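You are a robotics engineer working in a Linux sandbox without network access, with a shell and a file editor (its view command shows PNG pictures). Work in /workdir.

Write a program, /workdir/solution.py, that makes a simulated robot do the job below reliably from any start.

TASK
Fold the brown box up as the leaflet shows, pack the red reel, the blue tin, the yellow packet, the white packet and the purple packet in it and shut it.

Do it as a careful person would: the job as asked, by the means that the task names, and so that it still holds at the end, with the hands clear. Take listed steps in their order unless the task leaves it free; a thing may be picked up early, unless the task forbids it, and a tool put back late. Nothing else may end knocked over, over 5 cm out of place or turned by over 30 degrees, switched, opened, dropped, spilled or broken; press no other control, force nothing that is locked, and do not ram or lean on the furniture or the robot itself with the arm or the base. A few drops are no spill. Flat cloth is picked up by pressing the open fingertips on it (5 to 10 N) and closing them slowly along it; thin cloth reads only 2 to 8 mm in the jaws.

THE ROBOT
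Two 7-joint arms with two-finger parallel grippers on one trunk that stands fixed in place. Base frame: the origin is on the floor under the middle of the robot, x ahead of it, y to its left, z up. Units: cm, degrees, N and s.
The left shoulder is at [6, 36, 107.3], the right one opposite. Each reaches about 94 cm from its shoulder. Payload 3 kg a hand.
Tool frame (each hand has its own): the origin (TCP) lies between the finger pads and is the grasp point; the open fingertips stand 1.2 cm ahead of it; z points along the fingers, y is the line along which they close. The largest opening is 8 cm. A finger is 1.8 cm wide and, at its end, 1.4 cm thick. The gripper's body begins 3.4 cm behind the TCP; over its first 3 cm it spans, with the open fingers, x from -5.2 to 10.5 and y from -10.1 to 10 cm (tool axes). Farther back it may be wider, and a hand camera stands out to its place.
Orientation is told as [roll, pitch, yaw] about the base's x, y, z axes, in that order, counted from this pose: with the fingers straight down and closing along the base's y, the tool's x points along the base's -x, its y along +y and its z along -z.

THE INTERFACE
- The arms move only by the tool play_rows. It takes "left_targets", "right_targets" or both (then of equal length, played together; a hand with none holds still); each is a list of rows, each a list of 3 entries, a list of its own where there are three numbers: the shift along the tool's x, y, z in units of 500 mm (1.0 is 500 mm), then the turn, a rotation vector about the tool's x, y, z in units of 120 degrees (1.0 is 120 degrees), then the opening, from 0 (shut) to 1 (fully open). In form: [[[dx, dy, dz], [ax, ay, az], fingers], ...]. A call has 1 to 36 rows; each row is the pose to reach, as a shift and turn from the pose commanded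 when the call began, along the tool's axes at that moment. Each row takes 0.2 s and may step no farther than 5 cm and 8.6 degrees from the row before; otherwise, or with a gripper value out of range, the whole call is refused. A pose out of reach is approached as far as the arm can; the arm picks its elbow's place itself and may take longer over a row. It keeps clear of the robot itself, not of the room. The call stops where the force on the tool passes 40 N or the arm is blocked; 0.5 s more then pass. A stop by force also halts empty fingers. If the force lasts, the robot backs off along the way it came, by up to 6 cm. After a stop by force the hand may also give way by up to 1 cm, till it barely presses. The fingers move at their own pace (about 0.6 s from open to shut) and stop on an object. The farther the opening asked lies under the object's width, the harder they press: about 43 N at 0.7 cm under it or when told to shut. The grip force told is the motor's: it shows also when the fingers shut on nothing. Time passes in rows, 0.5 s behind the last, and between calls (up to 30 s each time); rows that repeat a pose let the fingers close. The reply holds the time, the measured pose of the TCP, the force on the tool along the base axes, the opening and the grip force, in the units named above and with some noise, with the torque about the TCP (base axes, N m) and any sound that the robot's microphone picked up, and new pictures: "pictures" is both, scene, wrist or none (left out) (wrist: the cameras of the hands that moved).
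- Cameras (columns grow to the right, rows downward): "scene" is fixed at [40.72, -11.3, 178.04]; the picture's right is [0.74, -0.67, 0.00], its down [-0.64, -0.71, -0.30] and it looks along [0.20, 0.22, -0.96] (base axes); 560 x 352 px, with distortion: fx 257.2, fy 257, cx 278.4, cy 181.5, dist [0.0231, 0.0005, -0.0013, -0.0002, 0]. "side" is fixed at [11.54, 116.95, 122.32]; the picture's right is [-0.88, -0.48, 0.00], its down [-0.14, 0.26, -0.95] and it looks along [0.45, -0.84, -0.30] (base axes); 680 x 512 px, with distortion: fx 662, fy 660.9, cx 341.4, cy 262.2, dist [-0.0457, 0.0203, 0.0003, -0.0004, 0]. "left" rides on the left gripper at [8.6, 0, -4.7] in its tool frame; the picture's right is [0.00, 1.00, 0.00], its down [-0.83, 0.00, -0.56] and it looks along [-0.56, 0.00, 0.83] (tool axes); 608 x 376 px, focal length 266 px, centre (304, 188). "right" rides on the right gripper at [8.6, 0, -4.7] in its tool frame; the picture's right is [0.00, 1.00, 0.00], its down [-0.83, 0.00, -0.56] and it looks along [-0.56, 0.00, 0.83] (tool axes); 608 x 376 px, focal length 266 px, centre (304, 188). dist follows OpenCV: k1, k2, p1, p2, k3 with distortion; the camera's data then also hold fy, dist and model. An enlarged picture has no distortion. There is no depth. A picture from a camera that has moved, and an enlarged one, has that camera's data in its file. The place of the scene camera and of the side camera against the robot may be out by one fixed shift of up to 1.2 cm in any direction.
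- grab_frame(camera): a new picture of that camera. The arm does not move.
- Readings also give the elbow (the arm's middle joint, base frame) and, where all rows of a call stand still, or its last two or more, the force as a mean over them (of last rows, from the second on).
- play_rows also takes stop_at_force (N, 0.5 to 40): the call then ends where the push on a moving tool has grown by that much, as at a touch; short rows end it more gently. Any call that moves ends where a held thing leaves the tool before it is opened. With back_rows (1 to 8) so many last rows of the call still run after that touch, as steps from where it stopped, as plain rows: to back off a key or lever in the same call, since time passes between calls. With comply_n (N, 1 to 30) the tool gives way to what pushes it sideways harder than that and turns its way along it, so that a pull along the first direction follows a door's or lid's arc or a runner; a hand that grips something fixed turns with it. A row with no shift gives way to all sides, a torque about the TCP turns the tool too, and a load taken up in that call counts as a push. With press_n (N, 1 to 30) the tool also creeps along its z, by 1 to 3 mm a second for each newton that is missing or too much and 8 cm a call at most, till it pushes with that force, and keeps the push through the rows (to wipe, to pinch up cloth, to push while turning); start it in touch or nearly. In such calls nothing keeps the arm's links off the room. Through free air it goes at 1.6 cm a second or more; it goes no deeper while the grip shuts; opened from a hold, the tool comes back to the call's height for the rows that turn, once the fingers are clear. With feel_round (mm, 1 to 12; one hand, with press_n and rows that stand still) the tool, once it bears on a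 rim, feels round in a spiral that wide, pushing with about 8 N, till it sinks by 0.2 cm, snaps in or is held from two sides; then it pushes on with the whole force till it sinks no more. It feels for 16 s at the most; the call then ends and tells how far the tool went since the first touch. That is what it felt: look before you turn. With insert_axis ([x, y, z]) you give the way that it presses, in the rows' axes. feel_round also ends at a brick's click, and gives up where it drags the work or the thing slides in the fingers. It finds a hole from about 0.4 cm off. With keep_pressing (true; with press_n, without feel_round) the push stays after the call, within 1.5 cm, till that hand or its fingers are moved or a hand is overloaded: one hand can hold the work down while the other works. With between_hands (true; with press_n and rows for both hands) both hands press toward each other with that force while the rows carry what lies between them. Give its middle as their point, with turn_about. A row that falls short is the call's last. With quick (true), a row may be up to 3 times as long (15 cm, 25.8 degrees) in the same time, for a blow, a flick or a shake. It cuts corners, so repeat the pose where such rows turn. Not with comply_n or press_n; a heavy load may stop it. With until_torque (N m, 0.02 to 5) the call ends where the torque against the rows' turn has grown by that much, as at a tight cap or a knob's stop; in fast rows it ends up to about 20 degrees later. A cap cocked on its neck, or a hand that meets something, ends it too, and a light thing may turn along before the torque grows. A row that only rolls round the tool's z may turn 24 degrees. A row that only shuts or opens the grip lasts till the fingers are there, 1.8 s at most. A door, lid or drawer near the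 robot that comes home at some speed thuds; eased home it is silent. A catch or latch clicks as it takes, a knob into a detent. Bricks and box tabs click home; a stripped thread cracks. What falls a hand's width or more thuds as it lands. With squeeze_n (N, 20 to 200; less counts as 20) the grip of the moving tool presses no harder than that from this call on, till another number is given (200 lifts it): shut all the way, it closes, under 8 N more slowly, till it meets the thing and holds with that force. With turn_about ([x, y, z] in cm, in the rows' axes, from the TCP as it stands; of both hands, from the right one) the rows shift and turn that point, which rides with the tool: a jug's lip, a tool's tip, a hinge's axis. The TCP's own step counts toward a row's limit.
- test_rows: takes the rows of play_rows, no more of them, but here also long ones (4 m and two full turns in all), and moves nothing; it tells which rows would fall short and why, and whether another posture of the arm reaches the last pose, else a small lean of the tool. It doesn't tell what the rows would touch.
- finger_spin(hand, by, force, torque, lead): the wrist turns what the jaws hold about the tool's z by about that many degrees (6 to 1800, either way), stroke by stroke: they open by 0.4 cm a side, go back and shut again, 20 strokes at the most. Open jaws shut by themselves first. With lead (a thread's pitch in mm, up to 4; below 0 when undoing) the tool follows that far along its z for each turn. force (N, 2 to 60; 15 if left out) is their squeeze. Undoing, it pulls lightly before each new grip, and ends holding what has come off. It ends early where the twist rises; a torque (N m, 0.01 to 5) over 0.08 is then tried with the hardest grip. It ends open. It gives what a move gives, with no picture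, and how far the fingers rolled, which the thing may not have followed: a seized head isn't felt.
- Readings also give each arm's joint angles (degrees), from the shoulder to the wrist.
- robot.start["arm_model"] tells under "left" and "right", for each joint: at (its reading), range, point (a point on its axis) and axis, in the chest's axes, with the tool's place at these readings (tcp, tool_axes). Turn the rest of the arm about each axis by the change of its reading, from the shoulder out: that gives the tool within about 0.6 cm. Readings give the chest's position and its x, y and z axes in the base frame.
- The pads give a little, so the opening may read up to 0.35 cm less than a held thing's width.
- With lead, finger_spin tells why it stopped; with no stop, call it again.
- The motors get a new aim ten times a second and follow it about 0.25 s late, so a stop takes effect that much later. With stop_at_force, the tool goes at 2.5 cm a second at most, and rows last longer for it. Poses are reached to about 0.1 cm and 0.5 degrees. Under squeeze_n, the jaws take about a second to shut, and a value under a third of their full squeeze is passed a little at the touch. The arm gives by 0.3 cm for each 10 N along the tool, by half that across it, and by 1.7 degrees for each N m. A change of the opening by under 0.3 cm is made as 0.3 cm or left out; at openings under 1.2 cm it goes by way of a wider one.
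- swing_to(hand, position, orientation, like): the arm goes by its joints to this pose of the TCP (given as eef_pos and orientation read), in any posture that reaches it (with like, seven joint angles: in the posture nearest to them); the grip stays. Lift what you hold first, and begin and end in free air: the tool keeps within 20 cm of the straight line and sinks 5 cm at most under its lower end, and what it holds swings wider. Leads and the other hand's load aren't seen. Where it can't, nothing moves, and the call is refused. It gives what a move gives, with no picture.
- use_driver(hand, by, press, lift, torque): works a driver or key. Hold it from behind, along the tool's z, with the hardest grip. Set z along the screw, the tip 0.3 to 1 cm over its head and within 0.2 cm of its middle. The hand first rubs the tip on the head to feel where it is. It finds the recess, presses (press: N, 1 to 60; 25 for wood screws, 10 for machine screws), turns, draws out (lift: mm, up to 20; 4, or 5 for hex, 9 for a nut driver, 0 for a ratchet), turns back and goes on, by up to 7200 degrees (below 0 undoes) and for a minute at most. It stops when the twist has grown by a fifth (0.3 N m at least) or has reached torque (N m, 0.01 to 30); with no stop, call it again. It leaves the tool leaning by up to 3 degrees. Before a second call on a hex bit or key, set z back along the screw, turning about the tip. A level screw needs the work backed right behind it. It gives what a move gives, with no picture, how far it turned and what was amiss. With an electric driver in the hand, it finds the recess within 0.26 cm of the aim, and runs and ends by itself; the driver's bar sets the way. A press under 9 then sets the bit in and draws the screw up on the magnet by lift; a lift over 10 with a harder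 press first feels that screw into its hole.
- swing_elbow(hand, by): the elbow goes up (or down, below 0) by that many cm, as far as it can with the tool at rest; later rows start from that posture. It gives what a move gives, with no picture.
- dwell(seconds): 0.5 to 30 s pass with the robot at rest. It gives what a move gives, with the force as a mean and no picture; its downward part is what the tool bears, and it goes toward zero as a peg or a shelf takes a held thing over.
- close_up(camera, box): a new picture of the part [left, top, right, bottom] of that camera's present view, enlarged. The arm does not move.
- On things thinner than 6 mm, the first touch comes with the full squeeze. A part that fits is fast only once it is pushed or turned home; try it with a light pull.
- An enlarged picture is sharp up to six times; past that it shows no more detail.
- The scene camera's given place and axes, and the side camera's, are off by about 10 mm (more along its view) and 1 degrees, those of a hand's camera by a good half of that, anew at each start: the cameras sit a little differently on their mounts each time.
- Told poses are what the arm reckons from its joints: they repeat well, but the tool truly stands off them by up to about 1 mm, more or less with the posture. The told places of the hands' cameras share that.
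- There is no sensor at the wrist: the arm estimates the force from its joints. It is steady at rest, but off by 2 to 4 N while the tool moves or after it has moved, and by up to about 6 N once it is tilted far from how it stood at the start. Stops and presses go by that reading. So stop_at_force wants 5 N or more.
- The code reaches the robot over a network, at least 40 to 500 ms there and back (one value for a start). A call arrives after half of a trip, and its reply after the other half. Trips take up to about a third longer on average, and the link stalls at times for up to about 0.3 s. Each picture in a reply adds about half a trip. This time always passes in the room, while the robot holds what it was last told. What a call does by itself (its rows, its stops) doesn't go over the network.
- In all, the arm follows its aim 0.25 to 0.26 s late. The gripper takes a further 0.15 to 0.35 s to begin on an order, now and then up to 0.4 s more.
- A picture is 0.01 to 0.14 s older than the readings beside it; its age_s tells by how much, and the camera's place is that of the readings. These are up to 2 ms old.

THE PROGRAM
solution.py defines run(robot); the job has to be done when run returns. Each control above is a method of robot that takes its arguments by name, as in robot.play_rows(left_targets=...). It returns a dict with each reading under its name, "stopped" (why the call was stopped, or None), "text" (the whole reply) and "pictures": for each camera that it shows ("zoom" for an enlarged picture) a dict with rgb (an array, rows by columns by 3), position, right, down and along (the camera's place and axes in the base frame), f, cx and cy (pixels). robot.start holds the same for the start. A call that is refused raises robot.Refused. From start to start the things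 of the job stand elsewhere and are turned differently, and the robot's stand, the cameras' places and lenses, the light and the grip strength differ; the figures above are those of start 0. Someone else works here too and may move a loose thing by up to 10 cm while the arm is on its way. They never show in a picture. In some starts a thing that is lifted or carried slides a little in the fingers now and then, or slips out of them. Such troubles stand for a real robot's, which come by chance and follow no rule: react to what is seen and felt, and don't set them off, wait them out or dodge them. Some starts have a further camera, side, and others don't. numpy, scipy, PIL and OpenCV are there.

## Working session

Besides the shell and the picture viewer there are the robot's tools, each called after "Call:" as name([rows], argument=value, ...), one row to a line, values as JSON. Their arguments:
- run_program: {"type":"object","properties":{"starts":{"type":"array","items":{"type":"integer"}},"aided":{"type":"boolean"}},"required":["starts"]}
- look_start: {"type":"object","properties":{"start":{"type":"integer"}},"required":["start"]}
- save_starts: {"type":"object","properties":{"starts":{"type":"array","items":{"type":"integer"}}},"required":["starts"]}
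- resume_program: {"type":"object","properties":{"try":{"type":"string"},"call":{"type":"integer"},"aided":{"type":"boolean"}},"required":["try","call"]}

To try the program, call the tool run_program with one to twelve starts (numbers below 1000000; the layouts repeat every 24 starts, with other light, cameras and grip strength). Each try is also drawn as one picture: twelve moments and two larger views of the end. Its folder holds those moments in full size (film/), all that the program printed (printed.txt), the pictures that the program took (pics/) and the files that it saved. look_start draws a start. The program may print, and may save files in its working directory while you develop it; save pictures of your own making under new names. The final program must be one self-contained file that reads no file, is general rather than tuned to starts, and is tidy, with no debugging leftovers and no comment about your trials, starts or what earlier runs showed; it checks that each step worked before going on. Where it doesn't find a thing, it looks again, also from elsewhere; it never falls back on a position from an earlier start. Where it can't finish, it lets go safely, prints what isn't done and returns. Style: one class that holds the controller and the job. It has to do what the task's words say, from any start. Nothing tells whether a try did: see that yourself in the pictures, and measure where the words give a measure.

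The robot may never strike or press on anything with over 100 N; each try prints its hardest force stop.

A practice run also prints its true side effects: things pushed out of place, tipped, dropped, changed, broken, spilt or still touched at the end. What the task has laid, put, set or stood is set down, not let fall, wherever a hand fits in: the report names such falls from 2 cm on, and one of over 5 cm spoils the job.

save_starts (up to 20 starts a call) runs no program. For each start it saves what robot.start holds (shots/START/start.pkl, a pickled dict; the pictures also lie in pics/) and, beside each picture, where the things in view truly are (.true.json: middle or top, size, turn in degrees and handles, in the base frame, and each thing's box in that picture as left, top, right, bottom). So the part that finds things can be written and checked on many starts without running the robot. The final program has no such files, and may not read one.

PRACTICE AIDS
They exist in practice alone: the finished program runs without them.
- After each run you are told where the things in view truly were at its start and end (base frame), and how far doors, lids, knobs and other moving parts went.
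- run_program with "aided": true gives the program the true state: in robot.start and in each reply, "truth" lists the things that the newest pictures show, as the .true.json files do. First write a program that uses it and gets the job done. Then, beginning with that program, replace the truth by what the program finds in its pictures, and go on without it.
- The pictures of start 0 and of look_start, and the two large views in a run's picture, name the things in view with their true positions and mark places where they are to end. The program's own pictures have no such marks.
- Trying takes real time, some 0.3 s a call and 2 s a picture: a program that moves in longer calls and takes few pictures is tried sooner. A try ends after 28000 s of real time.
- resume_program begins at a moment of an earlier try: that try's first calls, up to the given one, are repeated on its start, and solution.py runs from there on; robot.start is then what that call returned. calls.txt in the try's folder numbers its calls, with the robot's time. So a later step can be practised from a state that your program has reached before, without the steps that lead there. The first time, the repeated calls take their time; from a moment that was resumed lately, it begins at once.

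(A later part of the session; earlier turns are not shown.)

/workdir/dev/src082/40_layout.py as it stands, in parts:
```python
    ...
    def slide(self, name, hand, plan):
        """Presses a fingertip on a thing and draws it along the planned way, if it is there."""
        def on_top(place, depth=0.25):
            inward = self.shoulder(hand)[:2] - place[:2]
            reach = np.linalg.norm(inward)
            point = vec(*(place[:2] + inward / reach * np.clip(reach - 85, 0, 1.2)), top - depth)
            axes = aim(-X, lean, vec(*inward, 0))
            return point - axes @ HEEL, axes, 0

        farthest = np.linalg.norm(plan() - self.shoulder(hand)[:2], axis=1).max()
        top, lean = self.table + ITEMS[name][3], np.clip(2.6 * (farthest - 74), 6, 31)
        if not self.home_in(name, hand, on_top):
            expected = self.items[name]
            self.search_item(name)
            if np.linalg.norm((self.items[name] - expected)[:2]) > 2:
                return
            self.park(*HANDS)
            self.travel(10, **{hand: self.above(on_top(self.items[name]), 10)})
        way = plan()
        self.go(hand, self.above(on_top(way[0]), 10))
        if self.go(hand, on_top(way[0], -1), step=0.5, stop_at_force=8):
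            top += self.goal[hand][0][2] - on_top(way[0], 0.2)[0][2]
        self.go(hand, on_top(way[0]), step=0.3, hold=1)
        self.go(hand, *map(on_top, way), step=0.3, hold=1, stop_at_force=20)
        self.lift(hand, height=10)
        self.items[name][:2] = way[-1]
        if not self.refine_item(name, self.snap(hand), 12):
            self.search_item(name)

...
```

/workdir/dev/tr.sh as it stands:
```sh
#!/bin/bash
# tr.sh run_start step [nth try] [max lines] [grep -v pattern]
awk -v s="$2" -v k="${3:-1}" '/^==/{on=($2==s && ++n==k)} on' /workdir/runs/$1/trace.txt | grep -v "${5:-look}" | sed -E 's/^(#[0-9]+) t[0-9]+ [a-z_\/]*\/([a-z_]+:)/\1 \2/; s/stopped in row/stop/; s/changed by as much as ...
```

```bash
cd /workdir && W=200 dev/tr.sh 081_start110 3 1 14; W=200 dev/tr.sh 081_start110 3 2 12;  W=200 dev/tr.sh 080_start100 3 1 10; for s in 112 113 114 115; do W=170 dev/tr.sh 082_start$s 3 1 9 | grep crease; done
```

```text
== 3 fold the near side
#97 travel:327 L(18.0,-0.0,11.0) F0,-4,0 w3.1 e29 R(-4.5,1.0,10.7) F3,0,0 w7.8 e53 
#98 travel:334 L(18.0,-0.0,3.0) F1,-5,1 w3.1 e37 R(-4.6,1.0,1.0) F1,0,0 w7.8 e54 
#99 t250 crease:1072 R(-4.6,1.0,0.4) F7,5,22 w7.8 e54 B55.7,2.2,74.1,-180,0 
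#100 t258 crease:1073 L(8.1,0.0,3.3) F1,-4,4 w3.1 e36 B55.8,2.3,74.1,-180,0 rBaEa=-4 rSi=128
#101 t259 crease:1074 L(7.3,0.1,2.9) F0,-4,4 w3.1 e36 B56.1,2.2,74.1,-180,0 rBaEa=-6 rFrEa=-6 rSi=137 ! stop 7 (right hand): passed its limit at 40 N 
#105 grip:1447 L(7.3,0.2,3.1) F0,-3,0 w6.1 e36 B56.6,2.2,74.1,-180,0 rBaEa=-4 rFrEa=-1 rSi=130
#106 lift:1448 L(7.4,0.0,6.2) F0,-5,1 w6.1 e34 q[-17, 41, 57, 133, -110, 50, -55] B56.9,2.2,74.1,-180,0 rBaEa=-1 rSi=76 ! left hand out of reach: row 3 (row 3: the arm would meet the other arm
#107 grip:1447 R(-4.8,0.9,0.4) F0,0,3 w7.8 e53 rSi=74
#108 lift:1448 R(-4.9,0.9,10.8) F2,0,-1 w7.8 e53 
#109 t276 park:728 L(6.8,-55.0,27.1) F0,-1,0 w7.9 e39 R(8.2,59.5,27.2) F2,0,-1 w7.8 e24 
#110 t277 park:728 L(6.8,-55.7,27.1) F-2,-1,-1 w7.9 e39 R(8.4,60.3,27.2) F1,-1,0 w7.8 e23 
== 3 fold the near side
#115 travel:327 L(-0.1,-16.0,10.8) F-1,-3,0 w0.0 e51 R(-0.0,22.1,10.9) F1,-1,-1 w0.0 e35 
#116 travel:334 L(-0.0,-16.1,1.4) F0,-1,-1 w0.0 e51 R(-0.0,22.1,1.4) F1,-1,0 w0.0 e36 
#117 t290 drag:853 L(-0.0,-16.0,0.4) F2,-2,12 w0.0 e50 R(0.1,22.1,0.4) F2,1,9 w0.0 e36 B56.9,2.2,74.2,-180,0 BaWa=0
#118 t292 drag:858 L(-0.3,-16.1,0.4) F-5,-1,10 w0.0 e50 R(-0.1,22.1,0.4) F-2,0,9 w0.0 e34 B55.2,1.9,74.2,179,0 
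#119 lift:859 L(-0.1,-16.1,10.7) F2,-2,-1 w0.0 e50 R(-0.0,22.2,10.9) F2,0,-1 w0.0 e33 B55.1,1.9,74.2,180,0 BaWa=2
#124 travel:327 L(14.6,0.0,11.0) F0,-4,0 w3.1 e37 R(-4.4,1.0,10.8) F1,1,0 w7.9 e54 
#125 travel:334 L(14.6,0.0,3.5) F0,-5,1 w3.1 e42 R(-4.4,1.0,1.1) F1,0,1 w7.9 e55 
#126 t306 crease:1072 R(-4.6,0.9,0.4) F5,4,20 w7.9 e54 B55.2,1.9,74.1,179,0 
#127 t310 crease:1073 L(8.0,0.1,3.1) F2,-3,3 w3.1 e42 B55.2,2.0,74.1,179,0 rSi=131
#128 t312 crease:1074 L(6.7,0.1,2.4) F12,-6,6 w3.1 e43 B55.7,1.9,74.1,179,0 rBaEa=-23 rFrEa=-23 rSi=145
#129 wait:1077 L(6.7,0.1,2.3) F11,-5,6 w3.1 e43 R(-5.0,1.0,0.4) F-6,0,15 w7.9 e54 rBaEa=-25 rFrEa=-25
== 3 fold the near side
#95 travel:324 L(18.0,-0.1,11.0) F1,-1,1 w3.1 e-12 R(-4.4,1.0,10.8) F1,-1,2 w8.0 e52 
#96 swing:385 L(17.9,-0.0,11.0) F2,0,2 w3.1 e28 
#97 travel:331 L(17.9,0.0,2.9) F1,0,2 w3.1 e36 R(-4.4,1.0,1.0) F0,0,2 w8.0 e52 
#98 t282 crease:1039 R(-4.4,1.0,0.5) F8,7,27 w8.0 e52 
#99 t290 crease:1040 L(8.1,0.1,3.2) F3,3,4 w3.1 e35 B50.7,2.1,74.1,178,0 rBaEa=-5 rSi=130
#100 t292 crease:1041 L(7.4,0.2,2.8) F3,1,9 w3.1 e35 B50.9,2.1,74.1,178,0 rBaEa=-8 rFrEa=-8 rSi=138 ! stop 7 (right hand): passed its limit at 40 N 
#104 grip:1412 L(7.4,0.1,2.9) F2,-1,6 w6.1 e35 B51.2,2.0,74.1,178,0 rBaEa=-5 rFrEa=-1 rSi=134
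#105 lift:1413 L(7.4,0.1,7.5) F1,-1,2 w6.1 e30 q[-18, 35, 61, 140, -109, 48, -52] B51.6,2.0,74.1,178,0 rBaEa=-2 rSi=78 ! left hand out of reach: row 5 (row 5: the arm would meet the other arm
#106 grip:1412 R(-4.6,0.9,0.5) F0,0,4 w8.0 e52 
#99 t252 crease:1073 R(-4.6,1.0,0.4) F7,5,19 w8.0 e52 B50.7,1.8,74.1,-180,0 
#100 t260 crease:1074 L(8.1,0.1,3.3) F2,-1,4 w3.0 e31 B50.8,1.9,74.1,-180,0 rBaEa=-4 rSi=127
#101 t263 crease:1075 L(6.8,0.1,2.5) F14,-1,5 w3.0 e32 B51.1,1.9,74.1,-180,0 rBaEa=-19 rFrEa=-19 rSi=144
#103 t272 crease:1080 L(12.5,-0.0,4.0) F1,0,2 w3.0 e30 rBaEa=-10 rFrEa=-10 rSi=85
#104 t274 crease:1082 L(13.2,-0.0,11.1) F2,0,0 w3.0 e20 R(-4.6,1.0,10.8) F0,1,-3 w8.0 e51 B50.9,1.9,74.1,-180,0 
#95 t226 crease:1073 R(-4.7,1.0,0.4) F5,7,26 w7.8 e50 B49.9,1.4,74.1,178,0 
#96 t234 crease:1074 L(8.1,0.1,3.2) F3,-1,1 w3.0 e32 B50.0,1.4,74.1,178,0 rBaEa=-2 rSi=129
#97 t237 crease:1075 L(6.9,0.1,2.4) F15,-2,3 w3.0 e33 B50.3,1.4,74.1,178,0 rBaEa=-22 rFrEa=-22 rSi=145
#99 t246 crease:1080 L(12.4,0.0,3.9) F1,-2,1 w3.0 e31 rBaEa=-11 rFrEa=-11 rSi=85
#100 t248 crease:1082 L(13.2,0.0,11.0) F0,-2,0 w3.0 e21 R(-4.7,1.0,10.8) F-1,1,0 w7.8 e50 B50.1,1.4,74.1,179,0 
#108 t253 crease:1073 R(-4.6,1.0,0.4) F5,6,24 w7.8 e53 B50.5,2.0,74.1,179,0 
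#109 t261 crease:1074 L(8.1,0.1,3.3) F3,1,2 w3.1 e31 B50.6,2.1,74.1,179,0 rBaEa=-4 rSi=129
#110 t264 crease:1075 L(6.7,0.2,2.5) F14,-1,4 w3.1 e32 B50.9,2.1,74.1,179,0 rBaEa=-22 rFrEa=-22 rSi=145
#112 t272 crease:1080 L(12.3,0.0,4.0) F1,-1,0 w3.1 e30 rBaEa=-11 rFrEa=-11 rSi=85
#113 t274 crease:1082 L(13.1,0.0,11.0) F2,-1,-1 w3.1 e20 R(-4.6,1.1,10.7) F0,-1,0 w7.9 e52 B50.8,2.0,74.1,179,0 
#95 t226 crease:1073 R(-4.5,0.9,0.5) F5,4,23 w7.8 e49 
#96 t234 crease:1074 L(8.1,0.1,3.2) F3,2,4 w3.1 e34 B50.4,2.0,74.1,179,0 rBaEa=-5 rSi=130
#97 t236 crease:1075 L(6.8,0.2,2.4) F13,1,4 w3.1 e35 B50.7,2.0,74.1,179,0 rBaEa=-23 rFrEa=-23 rSi=145
#99 t245 crease:1080 L(12.4,0.0,4.0) F0,1,-1 w3.1 e34 rBaEa=-11 rFrEa=-11 rSi=85
```

```bash
cd /workdir && sed -i 's/self.go(hand, on_top(way\[0\]), step=0.3, hold=1)/self.go(hand, on_top(way[0]), step=PRESSING, hold=1)/' dev/src/40_layout.py && grep -n "on_top(way\[0\])" dev/src/40_layout.py && python3 dev/build.py dump=1; cat dev/src/60_pack.py dev/src/35_items.py
```

```text
278:        self.go(hand, self.above(on_top(way[0]), 10))
281:        self.go(hand, on_top(way[0]), step=PRESSING, hold=1)

    # ---------------------------------------------------------------- packing

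    def span(self, name):
        """The thing's size between the fingers."""
        return ITEMS[name][1 if SLOTS[name][1] is Y else 2]

    def spot(self, name):
        """A thing's x and y in the box frame."""
        return self.to_box(vec(*self.items[name][:2], 0))[:2]

    def inside(self, name):
        """Whether a thing lies between the box's walls."""
        return np.all(np.abs(self.spot(name)) < (10, 8.6))

    def packed(self, name):
        """Whether a thing lies in the box, clear of where the wings and the flap go."""
        grid = self.grid(-16, 16, -16, 16, 0.1)
        points = self.to_base(np.dstack([grid, np.zeros(grid.shape[:2])]))[..., :2]
        under = grid[self.covers(name, self.items[name], points)]
        return self.inside(name) and np.all((under > (-9.1, -7.35)) & (under < (9.1, 8.1)))

    def look_inside(self, name):
        """Finds the box again, and looks into it from above; tells whether the thing is there."""
        self.look()
        self.go("left", self.pose((0, 2, 20), aim(-Y, -10), 8))
        pictures = self.snap("left")
        for other in set(self.items) - {name}:
            if self.inside(other):
                self.refine_item(other, pictures, 4, THICK)
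        self.items[name] = self.box.copy()
        return self.refine_item(name, pictures, 10, THICK)

    def grasp(self, name, hand, place):
        """The pose in which the hand holds a thing that lies on the table or in the box."""
        natural, inside = 180 - 50 * HANDS[hand], self.inside(name)
        if ITEMS[name][4]:
            cameras = [self.box[2] - 90] if inside else natural + np.arange(-75, 76, 15)
        else:
            camera = place[2] + (90 if SLOTS[name][1] is Y else 0)
            cameras = [natural + wrap(camera - natural, 180)]
        others = [self.items[other][:2] for other in self.items if other != name]

        def crowding(camera):
            fingers = [place[:2] + 4.5 * level(camera + k)[:2] for k in (90, -90)]
            gap = min((np.linalg.norm(f - o) for f in fingers for o in others), default=9)
            return abs(camera - natural) + 100 * max(7 - gap, 0)

        height = self.table + 0.85 + TIP[2] + THICK * inside
        return (vec(*place[:2], height), aim(level(min(cameras, key=crowding))),
                min(self.span(name) + (1 if inside else 2.4), 8))

    def fingers_fit(self, name):
        """Whether there is room for the fingers round a thing where it lies in the box."""
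        position, axes, opening = self.grasp(name, "left", self.items[name])

        def corners(thickness):
            return position + [(x, side * (opening / 2 + thickness), 0)
                               for x in (-0.9, 0.9) for side in (1, -1)] @ axes.T

        return (np.all(np.abs(self.to_box(corners(1.8))[:, :2]) < (10, 7.9))
                and not any(self.covers(other, self.items[other], corners(FINGER)[:, :2]).any()
                            for other in set(self.items) - {name}))

    def settle(self, name):
        """Feels if a thing that fell into the box lies flat, and tells if it can be gripped.

        If not, a fingertip draws it toward its slot, or topples it toward the middle. The box may
        come along, so the stroke is too short to take it over the table's edge.
        """
        start = self.spot(name)
        self.travel(left=self.pose((*start, 9), aim(-Y), 0))
        self.go("left", self.pose((*start, 1.8), aim(-Y)), step=0.2, stop_at_force=7)
        top = self.to_box(self.goal["left"][0])[2] - TIP[2]
        ready = top < 2.6 and self.fingers_fit(name)
        if not ready:
            stroke = 1.3 * (SLOTS[name][0] - start) if top < 4.5 else 4 * np.sign(-start)
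            end = start + np.clip(stroke, -4, (self.overhang(0) - 2, 4))
            self.go("left", self.pose((*end, top - 0.15), aim(-Y)), step=0.3, hold=1,
                    stop_at_force=20)
        self.lift("left", height=10)
        return ready

    def pick(self, name, hand):
        inside = self.inside(name)
        if not inside and not self.home_in(name, hand, partial(self.grasp, name, hand)):
            raise RuntimeError(f"the {name} isn't where it was")
        pose = self.grasp(name, hand, self.items[name])
        self.go(hand, self.above(pose, 10), self.above(pose, 7.5 if inside else 4))
        if self.go(hand, pose, step=0.3, stop_at_force=8):
            raise RuntimeError(f"something is in the way of the {name}")
        self.go(hand, (None, None, 0), hold=7, squeeze_n=20)
        self.carrying = hand
        self.lift(hand, height=4.8, step=1)
        self.check_grip(name, hand)

    def check_grip(self, name, hand):
        if abs(self.reading[f"{hand}_width"] - self.span(name) + 0.1) > 0.6:
            self.carrying = hand if self.reading[f"{hand}_width"] > 1 else None
            raise RuntimeError(f"the {name} isn't in the fingers")

    def put(self, name, hand):
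        """Carries a thing low, round the lid and over a wall, and sets it down in its slot."""
        slot, closing, shift = SLOTS[name]
        axes, lane = aim(HANDS[hand] * (X if closing is Y else -Y)), aim(-X)
        entry, low, high = np.minimum(slot, (-2, -1.7)), 3.6, 7.5
        x, y, _ = self.to_box(self.goal[hand][0])
        if y > 4 and not self.inside(name):
            way = [self.pose(point, lane) for point in ((min(x, -10), max(y, 30), low),
                                                        (-17.5, 26, high), (-17.5, 4, high))]
            way += [self.pose((-14.5, entry[1], high), axes)]
        elif y < -24:
            way = [self.pose((np.clip(x, -12, -2), -22, low), axes),
                   self.pose((entry[0], -15, high), axes)]
        else:
            way = [self.above(self.goal[hand], high + TIP[2])]
        self.go(hand, *way, self.pose((*entry, high), axes), step=2.5)
        self.check_grip(name, hand)
        self.go(hand, self.pose((*entry, low), axes), self.pose((*slot, low), axes), step=1.2)
        self.check_grip(name, hand)
        x, y = slot
        self.go(hand, self.pose((x, y, 1.9), axes), self.pose((x + shift, y, 1.9), axes),
                self.pose((x + shift, y, THICK + 0.8), axes), step=0.3, stop_at_force=6)
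        self.carrying = None
        self.grip(hand, self.span(name) + 0.7)
        self.lift(hand, step=1.5)

    def bring(self, name):
        """Slides a thing to where it can be gripped, and puts it into its slot if it can be."""
        if not self.inside(name):
            self.stow(name, np.zeros(self.grid(cell=1).shape[:2], bool))
        hand = self.hand_for(name)
        self.park(*(set(HANDS) - {hand}))
        if self.inside(name) and not self.settle(name):
            return False
        self.pick(name, hand)
        self.put(name, hand)
        return True

    def pack(self, name):
        """Packs a thing. If it gets away, it is looked for and fetched again."""
        if self.unfinished == name and not self.look_inside(name):
            self.search_item(name)
        self.unfinished = name
        for _ in range(6):
            try:
                set_down = self.bring(name)
            except RuntimeError:
                self.withdraw()
                set_down = False
            if not self.look_inside(name):
                self.search_item(name)
            elif set_down and self.packed(name):
                return
        if not self.packed(name):
            raise RuntimeError(f"the {name} isn't in the box")

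    def check_packing(self):
        """Packs again what has been pushed out of its place."""
        for name in SLOTS:
            if not self.packed(name):
                self.unfinished = name
                self.pack(name)

    # ---------------------------------------------------------------- finding the things

    @staticmethod
    def covers(name, place, points, grow=0):
        """Which of the points a thing covers when it lies at (x, y, yaw)."""
        _, length, width, _, is_round = ITEMS[name]
        local = np.abs((points - place[:2]) @ turn(Z, place[2])[:2, :2])
        if is_round:
            return np.linalg.norm(local, axis=-1) < length / 2 + grow
        return (local[..., 0] < length / 2 + grow) & (local[..., 1] < width / 2 + grow)

    def likeness(self, name, pictures, grid, bottom):
        """How much each point of the grid looks like the thing, at its foot and at its top."""
        total, weights = 0, 1e-9
        for picture in pictures:
            kind = picture["kind"]
            image = np.where(kind == list(ITEMS).index(name), 1.0, 0.45 * (kind < len(ITEMS)))
            image = np.where(picture["hidden"], np.nan, image).astype(np.float32)
            view = np.minimum(*(self.top_view(picture, image, grid, bottom + height)
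                                for height in (0, ITEMS[name][3])))
            offset = np.dstack([grid, np.full(view.shape, bottom)]) - picture["position"]
            weight = np.isfinite(view) / np.sum(offset ** 2, axis=2)
            total, weights = total + weight * np.nan_to_num(view), weights + weight
        return (total / weights).astype(np.float32)

    def match(self, name, pictures, grid, allowed, bottom=0, step=15):
        """The thing's best place (x, y, yaw) on the allowed part of a grid, and its score.

        Where another thing is known to lie, the score counts less.
        """
        for other in set(self.items) - {name}:
            allowed = allowed * (1 - 0.4 * self.covers(other, self.items[other], grid, 0.5))
        cell = grid[1, 0, 0] - grid[0, 0, 0]
        reach = cell * np.ceil(5.5 / cell)
        around = self.grid(-reach, reach + cell / 2, -reach, reach + cell / 2, cell)
        likeness = cv2.GaussianBlur(self.likeness(name, pictures, grid, self.table + bottom),
                                    (0, 0), 0.3 / cell)
        best = (-1, None)
        for yaw in range(0, 1 if ITEMS[name][4] else 180, step):
            inside = self.covers(name, (0, 0, yaw), around)
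            ring = self.covers(name, (0, 0, yaw), around, 1) & ~inside
            score = allowed * cv2.filter2D(likeness, -1, inside / inside.sum() - ring / ring.sum())
            if score.max() > best[0]:
                best = score.max(), vec(*grid[np.unravel_index(score.argmax(), score.shape)], yaw)
        return best

    def find_items(self, names, pictures):
        """Looks for the named things all over the table, the surest ones first."""
        grid = self.grid()
        allowed = ndimage.binary_erosion(self.ground & ~self.leaflet, iterations=4)
        allowed &= np.min([np.linalg.norm(grid - self.shoulder(hand)[:2], axis=2)
                           for hand in HANDS], axis=0) < 93
        names = list(names)
        for name in names:
            self.items.pop(name, None)
        while names:
            found = {name: self.match(name, pictures, grid, allowed) for name in names}
            name = max(names, key=lambda n: found[n][0])
            score, place = found[name]
            if score > (SEEN_WHITE if "white" in name else SEEN):
                self.items[name] = place
            names.remove(name)

    def refine_item(self, name, pictures, radius, bottom=0):
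        """Measures a thing's place again, near where it was; tells whether it is there."""
        x, y, _ = self.items[name]
        grid = self.grid(x - radius - 6, x + radius + 6, y - radius - 6, y + radius + 6, 0.1)
        allowed = np.linalg.norm(grid - (x, y), axis=2) < radius
        score, place = self.match(name, pictures, grid, allowed, bottom, step=2)
        if score > SEEN:
            self.items[name] = place
        return score > SEEN

    def map_table(self, pictures):
        """Maps where the table's top is, and where the leaflet stands on it."""
        grid = self.grid()
        green = np.zeros(grid.shape[:2], bool)
        for picture in pictures:
            green |= ndimage.binary_opening(self.off_colour(picture, grid) < 0.1, iterations=3)
        top = (green | self.shadow([self.box], grid, 1.5)) & (grid[..., 0] > self.edge)
        top = cv2.morphologyEx(top.astype(np.uint8), cv2.MORPH_CLOSE, np.ones((37, 37))) > 0
        self.ground = largest(top)
        span = self.ground[grid[:, 0, 0] < self.edge + 25].mean(axis=0) > 0.15
        behind = ~self.ground & span & (grid[..., 0] > self.edge + 25)
        self.leaflet = largest(ndimage.binary_opening(behind, np.ones((25, 25))))

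    def shadow(self, boxes, grid, grow=0, height=0):
        """Which points of a grid lie under panels of that height, the box at any of the places."""
        cell, mask = grid[1, 0, 0] - grid[0, 0, 0], np.zeros(grid.shape[:2], np.uint8)
        for corners in solids(self.angles).values():
            for box in boxes if corners[:, 2].max() > height else ():
                cells = (self.to_base(corners, box)[:, :2] - grid[0, 0])[:, ::-1] / cell
                cv2.fillConvexPoly(mask, cv2.convexHull(np.int32(cells * 8)), 1, shift=3)
        return ndimage.distance_transform_edt(mask == 0) * cell <= grow
```

Call:
run_program(starts=[116,117,118,119,120,121,122,123,124,125,126,127], aided=true)

```text
start 116: the program ran to its end; ended at 1237 s after 512 calls; force stops 1, the hardest at 60 N; side effects: none; picture: runs/083_start116/film.png
truly, at the start (base frame, cm): brown box middle [66.7, 13.3, 74.1], turned 167.0 degrees; red reel middle [63.2, 48.9, 74.9], turned 116.0 degrees; brown box inside top [66.7, 13.2, 74.3], turned 167.0 degrees; blue tin middle [89.3, 33.4, 74.9], turned -5.0 degrees; yellow packet middle [73.2, 39.0, 74.9], turned 140.0 degrees; white packet middle [59.9, -29.2, 74.8], turned -32.0 degrees; purple packet middle [74.8, -35.4, 74.9], turned -86.0 degrees; brown box right front ear middle [56.9, 27.2, 74.1], turned to -0.0 degrees (shut 90.0, open 0.0); brown box lid flap middle [59.2, -18.3, 74.1], turned to 0.0 degrees (shut 90.0, open 0.0); brown box lid middle [61.6, -8.2, 74.1], turned to 0.0 degrees (shut 90.0, open 0.0); brown box right side middle [54.3, 16.3, 74.1], turned to 0.0 degrees (shut 90.0, open 0.0); brown box left lid wing middle [73.0, -11.3, 74.1], turned to 0.0 degrees (shut 90.0,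 open 0.0); brown box right lid wing middle [50.1, -5.8, 74.1], turned to 0.0 degrees (shut 90.0, open 0.0); brown box back wall middle [64.1, 2.3, 74.1], turned to -0.0 degrees (shut 90.0, open 0.0); brown box front wall middle [69.4, 24.3, 74.1], turned to -0.0 degrees (shut 90.0, open 0.0); brown box right back ear middle [51.7, 5.3, 74.1], turned to 0.0 degrees (shut 90.0, open 0.0)
truly, at the end (base frame, cm): brown box middle [57.5, 1.8, 74.1], turned 179.0 degrees; red reel middle [61.7, -2.8, 75.2], turned 76.0 degrees; brown box inside top [57.5, 1.6, 74.3], turned 179.0 degrees; blue tin middle [53.0, -1.5, 75.2], turned -47.0 degrees; yellow packet middle [51.9, 4.7, 75.2], turned 89.0 degrees; white packet middle [56.6, 4.1, 75.1], turned 85.0 degrees; purple packet middle [62.8, 5.1, 75.2], turned -90.0 degrees; brown box wall top middle [57.6, 10.1, 79.5], turned to 88.1 degrees (shut 90.0, open 0.0); brown box lid flap middle [57.6, 9.3, 77.3], turned to 87.7 degrees (shut 90.0, open 0.0); brown box front wall middle [57.6, 10.5, 76.8], turned to 89.5 degrees (shut 90.0, open 0.0); brown box inner wall middle [57.6, 9.8, 76.9], turned to 91.2 degrees (shut 90.0, open 0.0); brown box left front ear middle [64.8, 10.0, 76.8], turned to 89.6 degrees (shut 90.0, open 0.0); brown box right front ear middle [50.4, 10.2, 76.7], turned to 89.6 degrees (shut 90.0, open 0.0); brown box lid middle [57.5, 1.1, 79.5], turned to 92.0 degrees (shut 90.0, open 0.0); brown box left lid wing middle [67.1, 1.3, 77.4], turned to 93.1 degrees (shut 90.0, open 0.0); brown box left side middle [67.6, 1.7, 76.8], turned to 90.4 degrees (shut 90.0, open 0.0)
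truly, parts that move: brown box right front ear turns from 90 (shut) to 0 (open) degrees: -0 at the start, -22.7 to 146.2 on the way, 89.6 at the end; brown box lid flap turns from 90 (shut) to 0 (open) degrees: 0 at the start, 0 to 128.5 on the way, 87.7 at the end; brown box lid turns from 90 (shut) to 0 (open) degrees: 0 at the start, -2 to 92 on the way, 92 at the end; brown box right side turns from 90 (shut) to 0 (open) degrees: 0 at the start, 0 to 144.5 on the way, 91.4 at the end; brown box left lid wing turns from 90 (shut) to 0 (open) degrees: 0 at the start, 0 to 161.6 on the way, 93.1 at the end; brown box right lid wing turns from 90 (shut) to 0 (open) degrees: 0 at the start, 0 to 160.8 on the way, 94.4 at the end; brown box back wall turns from 90 (shut) to 0 (open) degrees: -0 at the start, -0 to 90.5 on the way, 87.6 at the end; brown box front wall turns from 90 (shut) to 0 (open) degrees: -0 at the start, -0.6 to 90.8 on the way, 89.5 at the end
The box is folded, packed and shut.

start 117: the program ran to its end; ended at 1393 s after 493 calls; force stops 1, the hardest at 40 N; side effects: none; picture: runs/083_start117/film.png
truly, at the start (base frame, cm): brown box middle [67.0, -5.5, 74.1], turned 163.0 degrees; red reel middle [54.5, 26.5, 74.9], turned 51.0 degrees; brown box inside top [67.0, -5.7, 74.3], turned 163.0 degrees; blue tin middle [64.4, 41.1, 74.9], turned -53.0 degrees; yellow packet middle [71.1, 26.5, 74.9], turned 125.0 degrees; white packet middle [88.0, -49.8, 74.8], turned 175.0 degrees; purple packet middle [85.3, -36.7, 74.9], turned -93.0 degrees; brown box right lid wing middle [49.3, -23.7, 74.1], turned to 0.0 degrees (shut 90.0, open 0.0); brown box lid middle [60.7, -26.7, 74.1], turned to 0.0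 degrees (shut 90.0, open 0.0); brown box right back ear middle [51.5, -12.7, 74.1], turned to 0.0 degrees (shut 90.0, open 0.0); brown box lid flap middle [57.7, -36.6, 74.1], turned to 0.0 degrees (shut 90.0, open 0.0); brown box back wall middle [63.8, -16.4, 74.1], turned to -0.0 degrees (shut 90.0, open 0.0); brown box right front ear middle [57.9, 8.9, 74.1], turned to -0.0 degrees (shut 90.0, open 0.0); brown box left lid wing middle [71.9, -30.4, 74.1], turned to 0.0 degrees (shut 90.0, open 0.0); brown box right side middle [54.7, -1.9, 74.1], turned to 0.0 degrees (shut 90.0, open 0.0); brown box left back ear middle [76.1, -20.0, 74.1], turned to 0.0 degrees (shut 90.0, open 0.0)
truly, at the end (base frame, cm): brown box middle [57.5, 2.9, 74.1], turned -180.0 degrees; red reel middle [61.7, -1.6, 75.2], turned 12.0 degrees; brown box inside top [57.5, 2.7, 74.3], turned -180.0 degrees; blue tin middle [53.0, -1.8, 75.2], turned -95.0 degrees; yellow packet middle [51.7, 5.8, 75.2], turned 91.0 degrees; white packet middle [56.3, 5.0, 75.1], turned -89.0 degrees; purple packet middle [62.6, 6.2, 75.2], turned -88.0 degrees; brown box wall top middle [57.4, 11.2, 79.5], turned to 86.5 degrees (shut 90.0, open 0.0); brown box lid flap middle [57.4, 10.4, 77.4], turned to 88.0 degrees (shut 90.0, open 0.0); brown box front wall middle [57.4, 11.6, 76.8], turned to 89.5 degrees (shut 90.0, open 0.0); brown box inner wall middle [57.4, 10.9, 76.9], turned to 92.7 degrees (shut 90.0, open 0.0); brown box left front ear middle [64.6, 11.3, 76.8], turned to 89.6 degrees (shut 90.0, open 0.0); brown box right front ear middle [50.2, 11.2, 76.8], turned to 89.6 degrees (shut 90.0, open 0.0); brown box lid middle [57.5, 2.2, 79.5], turned to 91.7 degrees (shut 90.0,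 open 0.0); brown box left lid wing middle [66.9, 2.6, 77.5], turned to 96.6 degrees (shut 90.0, open 0.0); brown box left side middle [67.6, 2.9, 76.8], turned to 90.4 degrees (shut 90.0, open 0.0)
truly, parts that move: brown box right lid wing turns from 90 (shut) to 0 (open) degrees: 0 at the start, 0 to 159.2 on the way, 94.2 at the end; brown box lid turns from 90 (shut) to 0 (open) degrees: 0 at the start, -1.8 to 91.7 on the way, 91.7 at the end; brown box right back ear turns from 90 (shut) to 0 (open) degrees: 0 at the start, -22.6 to 161.5 on the way, 90.7 at the end; brown box lid flap turns from 90 (shut) to 0 (open) degrees: 0 at the start, 0 to 136.2 on the way, 88 at the end; brown box back wall turns from 90 (shut) to 0 (open) degrees: -0 at the start, -0 to 90.6 on the way, 87.6 at the end; brown box right front ear turns from 90 (shut) to 0 (open) degrees: -0 at the start, -22.6 to 144.8 on the way, 89.6 at the end; brown box left lid wing turns from 90 (shut) to 0 (open) degrees: 0 at the start, 0 to 163.3 on the way, 96.6 at the end; brown box right side turns from 90 (shut) to 0 (open) degrees: 0 at the start, 0 to 144.4 on the way, 90.1 at the end
The box is folded, packed and shut.

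start 118: the program ran to its end; ended at 1238 s after 490 calls; force stops 0; side effects: none; picture: runs/083_start118/film.png
truly, at the start (base frame, cm): brown box middle [67.5, -12.3, 74.1], turned -168.0 degrees; red reel middle [77.7, 18.5, 74.9], turned 175.0 degrees; brown box inside top [67.6, -12.4, 74.3], turned -168.0 degrees; blue tin middle [62.8, 26.7, 74.9], turned 33.0 degrees; yellow packet middle [87.2, 18.4, 74.9], turned 137.0 degrees; white packet middle [60.9, -56.9, 74.8], turned -155.0 degrees; purple packet middle [90.8, -61.6, 74.9], turned 32.0 degrees; brown box inner wall middle [64.0, 4.6, 74.1], turned to -0.0 degrees (shut 90.0, open 0.0); brown box right lid wing middle [60.6, -36.7, 74.1], turned to 0.0 degrees (shut 90.0, open 0.0); brown box right front ear middle [52.7, -3.9, 74.1], turned to -0.0 degrees (shut 90.0, open 0.0); brown box wall top middle [64.6, 1.8, 74.1], turned to -0.0 degrees (shut 90.0, open 0.0); brown box right back ear middle [57.3, -25.9, 74.1], turned to 0.0 degrees (shut 90.0, open 0.0); brown box front wall middle [65.2, -1.2, 74.1], turned to -0.0 degrees (shut 90.0, open 0.0); brown box lid middle [72.1, -33.9, 74.1], turned to 0.0 degrees (shut 90.0, open 0.0); brown box back wall middle [69.9, -23.3, 74.1], turned to -0.0 degrees (shut 90.0, open 0.0); brown box lid flap middle [74.2, -44.0, 74.1], turned to 0.0 degrees (shut 90.0, open 0.0)
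truly, at the end (base frame, cm): brown box middle [62.3, 3.1, 74.1], turned -179.0 degrees; red reel middle [66.5, -1.5, 75.2], turned 136.0 degrees; brown box inside top [62.3, 2.9, 74.3], turned -179.0 degrees; blue tin middle [57.8, -1.7, 75.2], turned -9.0 degrees; yellow packet middle [56.8, 5.6, 75.2], turned 91.0 degrees; brown box wall top middle [62.2, 11.5, 79.5], turned to 88.3 degrees (shut 90.0, open 0.0); brown box lid flap middle [62.2, 10.6, 77.4], turned to 87.7 degrees (shut 90.0, open 0.0); brown box front wall middle [62.2, 11.8, 76.8], turned to 89.5 degrees (shut 90.0, open 0.0); brown box inner wall middle [62.2, 11.1, 76.9], turned to 90.9 degrees (shut 90.0, open 0.0); brown box left front ear middle [69.4, 11.5, 76.8], turned to 89.6 degrees (shut 90.0, open 0.0); brown box lid middle [62.3, 2.4, 79.5], turned to 92.0 degrees (shut 90.0, open 0.0); brown box left lid wing middle [71.8, 2.9, 77.5], turned to 95.7 degrees (shut 90.0, open 0.0); brown box left side middle [72.4, 3.2, 76.8], turned to 90.5 degrees (shut 90.0, open 0.0); brown box right side middle [52.2, 3.0, 76.8], turned to 91.4 degrees (shut 90.0, open 0.0); brown box back wall middle [62.4, -5.7, 76.8], turned to 87.6 degrees (shut 90.0, open 0.0); brown box left back ear middle [69.6, -5.1, 76.8], turned to 89.8 degrees (shut 90.0, open 0.0)
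truly, parts that move: brown box inner wall turns from 90 (shut) to 0 (open) degrees: -0 at the start, -0 to 109.4 on the way, 90.9 at the end; brown box right lid wing turns from 90 (shut) to 0 (open) degrees: 0 at the start, 0 to 161.4 on the way, 95 at the end; brown box right front ear turns from 90 (shut) to 0 (open) degrees: -0 at the start, -24.5 to 142.2 on the way, 89.6 at the end; brown box wall top turns from 90 (shut) to 0 (open) degrees: -0 at the start, -0 to 97.8 on the way, 88.3 at the end; brown box right back ear turns from 90 (shut) to 0 (open) degrees: 0 at the start, -24.4 to 160.5 on the way, 91.2 at the end; brown box front wall turns from 90 (shut) to 0 (open) degrees: -0 at the start, -0.2 to 90.5 on the way, 89.5 at the end; brown box lid turns from 90 (shut) to 0 (open) degrees: 0 at the start, -1.7 to 92 on the way, 92 at the end; brown box back wall turns from 90 (shut) to 0 (open) degrees: -0 at the start, -0 to 90.6 on the way, 87.6 at the end
The box is folded, packed and shut.

start 119: the program ran to its end; ended at 1211 s after 493 calls; force stops 0; side effects: none; picture: runs/083_start119/film.png
truly, at the start (base frame, cm): brown box middle [61.7, -8.9, 74.1], turned -172.0 degrees; red reel middle [67.3, 26.2, 74.9], turned 8.0 degrees; brown box inside top [61.7, -9.0, 74.3], turned -172.0 degrees; blue tin middle [57.7, 16.1, 74.9], turned 78.0 degrees; yellow packet middle [79.2, 10.1, 74.9], turned -65.0 degrees; white packet middle [54.3, -53.6, 74.8], turned -151.0 degrees; purple packet middle [82.4, -48.5, 74.9], turned 34.0 degrees; brown box right lid wing middle [53.0, -32.7, 74.1], turned to 0.0 degrees (shut 90.0, open 0.0); brown box lid middle [64.6, -30.8, 74.1], turned to 0.0 degrees (shut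 90.0, open 0.0); brown box right back ear middle [50.5, -21.8, 74.1], turned to 0.0 degrees (shut 90.0, open 0.0); brown box inner wall middle [59.3, 8.2, 74.1], turned to -0.0 degrees (shut 90.0, open 0.0); brown box back wall middle [63.2, -20.1, 74.1], turned to -0.0 degrees (shut 90.0, open 0.0); brown box lid flap middle [66.0, -41.1, 74.1], turned to 0.0 degrees (shut 90.0, open 0.0); brown box wall top middle [59.7, 5.3, 74.1], turned to -0.0 degrees (shut 90.0, open 0.0); brown box left front ear middle [72.8, 4.0, 74.1], turned to -0.0 degrees (shut 90.0, open 0.0); brown box front wall middle [60.1, 2.4, 74.1], turned to -0.0 degrees (shut 90.0, open 0.0)
truly, at the end (base frame, cm): brown box middle [57.9, 2.8, 74.1], turned -179.0 degrees; red reel middle [62.0, -1.5, 75.2], turned -31.0 degrees; brown box inside top [57.9, 2.6, 74.3], turned -179.0 degrees; blue tin middle [53.4, -2.0, 75.2], turned 65.0 degrees; yellow packet middle [52.1, 5.4, 75.2], turned -88.0 degrees; white packet middle [56.6, 4.5, 75.1], turned -88.0 degrees; purple packet middle [63.1, 5.9, 75.2], turned 92.0 degrees; brown box wall top middle [57.7, 11.1, 79.5], turned to 87.6 degrees (shut 90.0, open 0.0); brown box lid flap middle [57.7, 10.3, 77.4], turned to 87.8 degrees (shut 90.0, open 0.0); brown box front wall middle [57.7, 11.5, 76.8], turned to 89.5 degrees (shut 90.0, open 0.0); brown box inner wall middle [57.7, 10.8, 76.9], turned to 91.6 degrees (shut 90.0, open 0.0); brown box left front ear middle [64.9, 11.3, 76.8], turned to 89.6 degrees (shut 90.0, open 0.0); brown box right front ear middle [50.5, 11.0, 76.8], turned to 89.6 degrees (shut 90.0, open 0.0); brown box lid middle [57.9, 2.1, 79.5], turned to 91.8 degrees (shut 90.0, open 0.0); brown box left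 lid wing middle [67.4, 2.6, 77.5], turned to 95.3 degrees (shut 90.0, open 0.0); brown box left side middle [68.0, 3.0, 76.8], turned to 90.1 degrees (shut 90.0, open 0.0)
truly, parts that move: brown box right lid wing turns from 90 (shut) to 0 (open) degrees: 0 at the start, 0 to 159.9 on the way, 94 at the end; brown box lid turns from 90 (shut) to 0 (open) degrees: 0 at the start, -1.8 to 91.8 on the way, 91.8 at the end; brown box right back ear turns from 90 (shut) to 0 (open) degrees: 0 at the start, -24.1 to 162.7 on the way, 90.3 at the end; brown box inner wall turns from 90 (shut) to 0 (open) degrees: -0 at the start, -0 to 109.3 on the way, 91.6 at the end; brown box back wall turns from 90 (shut) to 0 (open) degrees: -0 at the start, -0.1 to 90.6 on the way, 87.9 at the end; brown box lid flap turns from 90 (shut) to 0 (open) degrees: 0 at the start, 0 to 134.2 on the way, 87.8 at the end; brown box wall top turns from 90 (shut) to 0 (open) degrees: -0 at the start, -0 to 98.4 on the way, 87.6 at the end; brown box left front ear turns from 90 (shut) to 0 (open) degrees: -0 at the start, -26.3 to 143.1 on the way, 89.6 at the end
The box is folded, packed and shut.

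start 120: the program ran to its end; ended at 1646 s after 602 calls; force stops 1, the hardest at 40 N; side effects: none; picture: runs/083_start120/film.png
truly, at the start (base frame, cm): brown box middle [69.6, 10.1, 74.1], turned 175.0 degrees; red reel middle [62.9, 38.1, 74.9], turned 107.0 degrees; brown box inside top [69.6, 10.0, 74.3], turned 175.0 degrees; blue tin middle [69.4, 46.6, 74.9], turned -63.0 degrees; yellow packet middle [90.2, 44.8, 74.9], turned -4.0 degrees; white packet middle [72.2, -33.8, 74.8], turned 98.0 degrees; purple packet middle [60.4, -32.3, 74.9], turned 20.0 degrees; brown box lid flap middle [66.8, -22.2, 74.1], turned to 0.0 degrees (shut 90.0, open 0.0); brown box lid middle [67.7, -11.9, 74.1], turned to 0.0 degrees (shut 90.0, open 0.0); brown box right lid wing middle [56.0, -11.2, 74.1], turned to 0.0 degrees (shut 90.0, open 0.0); brown box left lid wing middle [79.4, -13.3, 74.1], turned to 0.0 degrees (shut 90.0, open 0.0); brown box back wall middle [68.6, -1.1, 74.1], turned to -0.0 degrees (shut 90.0, open 0.0); brown box right back ear middle [55.9, 0.0, 74.1], turned to 0.0 degrees (shut 90.0, open 0.0); brown box left back ear middle [81.4, -2.2, 74.1], turned to 0.0 degrees (shut 90.0, open 0.0); brown box right front ear middle [57.8, 22.4, 74.1], turned to -0.0 degrees (shut 90.0, open 0.0); brown box inner wall middle [71.1, 27.3, 74.1], turned to -0.0 degrees (shut 90.0, open 0.0)
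truly, at the end (base frame, cm): brown box middle [58.1, 2.6, 74.1], turned 179.0 degrees; red reel middle [62.3, -2.9, 75.2], turned 80.0 degrees; brown box inside top [58.1, 2.4, 74.3], turned 179.0 degrees; blue tin middle [53.5, -2.7, 75.2], turned -104.0 degrees; yellow packet middle [52.3, 5.6, 75.2], turned -90.0 degrees; white packet middle [56.8, 4.6, 75.1], turned -90.0 degrees; purple packet middle [63.3, 5.7, 75.2], turned 90.0 degrees; brown box wall top middle [58.2, 10.9, 79.5], turned to 87.6 degrees (shut 90.0, open 0.0); brown box lid flap middle [58.2, 10.1, 77.5], turned to 88.1 degrees (shut 90.0, open 0.0); brown box front wall middle [58.2, 11.3, 76.8], turned to 89.5 degrees (shut 90.0, open 0.0); brown box inner wall middle [58.2, 10.5, 76.9], turned to 91.6 degrees (shut 90.0, open 0.0); brown box left front ear middle [65.4, 10.8, 76.8], turned to 89.6 degrees (shut 90.0, open 0.0); brown box right front ear middle [50.9, 11.0, 76.8], turned to 89.6 degrees (shut 90.0, open 0.0); brown box lid middle [58.1, 1.9, 79.6], turned to 91.6 degrees (shut 90.0, open 0.0); brown box left lid wing middle [67.5, 2.1, 77.5], turned to 96.2 degrees (shut 90.0, open 0.0); brown box left side middle [68.2, 2.4, 76.8], turned to 90.2 degrees (shut 90.0, open 0.0)
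truly, parts that move: brown box lid flap turns from 90 (shut) to 0 (open) degrees: 0 at the start, 0 to 144.6 on the way, 88.1 at the end; brown box lid turns from 90 (shut) to 0 (open) degrees: 0 at the start, -2.4 to 91.8 on the way, 91.6 at the end; brown box right lid wing turns from 90 (shut) to 0 (open) degrees: 0 at the start, 0 to 160.5 on the way, 94.8 at the end; brown box left lid wing turns from 90 (shut) to 0 (open) degrees: 0 at the start, 0 to 163.1 on the way, 96.2 at the end; brown box back wall turns from 90 (shut) to 0 (open) degrees: -0 at the start, -0 to 90.6 on the way, 87.1 at the end; brown box right back ear turns from 90 (shut) to 0 (open) degrees: 0 at the start, -25.4 to 164.3 on the way, 89.9 at the end; brown box left back ear turns from 90 (shut) to 0 (open) degrees: 0 at the start, -25.4 to 161.3 on the way, 93.1 at the end; brown box right front ear turns from 90 (shut) to 0 (open) degrees: -0 at the start, -25.4 to 142.4 on the way, 89.6 at the end
The box is folded, packed and shut.

start 121: the program ran to its end; ended at 1336 s after 505 calls; force stops 1, the hardest at 51 N; side effects: none; picture: runs/083_start121/film.png
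truly, at the start (base frame, cm): brown box middle [69.3, -9.6, 74.1], turned -171.0 degrees; red reel middle [74.8, 30.7, 74.9], turned -60.0 degrees; brown box inside top [69.3, -9.8, 74.3], turned -171.0 degrees; blue tin middle [56.8, 18.6, 74.9], turned 160.0 degrees; yellow packet middle [74.1, 18.8, 74.9], turned 111.0 degrees; white packet middle [60.7, -52.4, 74.8], turned 4.0 degrees; purple packet middle [78.6, -60.8, 74.9], turned 29.0 degrees; brown box right back ear middle [58.4, -22.7, 74.1], turned to 0.0 degrees (shut 90.0, open 0.0); brown box right lid wing middle [61.2, -33.7, 74.1], turned to 0.0 degrees (shut 90.0, open 0.0); brown box inner wall middle [66.7, 7.4, 74.1], turned to -0.0 degrees (shut 90.0, open 0.0); brown box right front ear middle [54.9, -0.5, 74.1], turned to -0.0 degrees (shut 90.0, open 0.0); brown box wall top middle [67.1, 4.5, 74.1], turned to -0.0 degrees (shut 90.0, open 0.0); brown box front wall middle [67.6, 1.6, 74.1], turned to -0.0 degrees (shut 90.0, open 0.0); brown box right side middle [56.7, -11.6, 74.1], turned to 0.0 degrees (shut 90.0, open 0.0); brown box lid middle [72.7, -31.5, 74.1], turned to 0.0 degrees (shut 90.0, open 0.0); brown box back wall middle [71.1, -20.8, 74.1], turned to -0.0 degrees (shut 90.0, open 0.0)
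truly, at the end (base frame, cm): brown box middle [62.8, 2.9, 74.1], turned 179.0 degrees; red reel middle [67.1, -1.7, 75.2], turned -101.0 degrees; brown box inside top [62.8, 2.7, 74.3], turned 179.0 degrees; blue tin middle [58.4, -1.7, 75.2], turned 116.0 degrees; yellow packet middle [57.4, 5.7, 75.2], turned 92.0 degrees; white packet middle [61.8, 4.9, 75.1], turned 92.0 degrees; purple packet middle [68.2, 6.0, 75.2], turned 91.0 degrees; brown box wall top middle [62.9, 11.2, 79.5], turned to 87.9 degrees (shut 90.0, open 0.0); brown box lid flap middle [62.9, 10.4, 77.4], turned to 88.0 degrees (shut 90.0, open 0.0); brown box front wall middle [62.9, 11.6, 76.8], turned to 89.5 degrees (shut 90.0, open 0.0); brown box inner wall middle [62.9, 10.8, 76.9], turned to 91.3 degrees (shut 90.0, open 0.0); brown box left front ear middle [70.1, 11.1, 76.8], turned to 89.6 degrees (shut 90.0, open 0.0); brown box right front ear middle [55.7, 11.3, 76.8], turned to 89.6 degrees (shut 90.0, open 0.0); brown box lid middle [62.8, 2.2, 79.5], turned to 91.7 degrees (shut 90.0, open 0.0); brown box left lid wing middle [72.3, 2.4, 77.5], turned to 95.6 degrees (shut 90.0, open 0.0); brown box left side middle [73.0, 2.8, 76.8], turned to 90.1 degrees (shut 90.0, open 0.0)
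truly, parts that move: brown box right back ear turns from 90 (shut) to 0 (open) degrees: 0 at the start, -24.8 to 162.6 on the way, 89.5 at the end; brown box right lid wing turns from 90 (shut) to 0 (open) degrees: 0 at the start, 0 to 161 on the way, 94.8 at the end; brown box inner wall turns from 90 (shut) to 0 (open) degrees: -0 at the start, -0 to 109.3 on the way, 91.3 at the end; brown box right front ear turns from 90 (shut) to 0 (open) degrees: -0 at the start, -24.8 to 142.8 on the way, 89.6 at the end; brown box wall top turns from 90 (shut) to 0 (open) degrees: -0 at the start, -0 to 98 on the way, 87.9 at the end; brown box front wall turns from 90 (shut) to 0 (open) degrees: -0 at the start, -0 to 90.5 on the way, 89.5 at the end; brown box right side turns from 90 (shut) to 0 (open) degrees: 0 at the start, 0 to 145.2 on the way, 90.6 at the end; brown box lid turns from 90 (shut) to 0 (open) degrees: 0 at the start, -1.7 to 91.8 on the way, 91.7 at the end
The box is folded, packed and shut.

start 122: the program ran to its end; ended at 1295 s after 485 calls; force stops 0; side effects: none; picture: runs/083_start122/film.png
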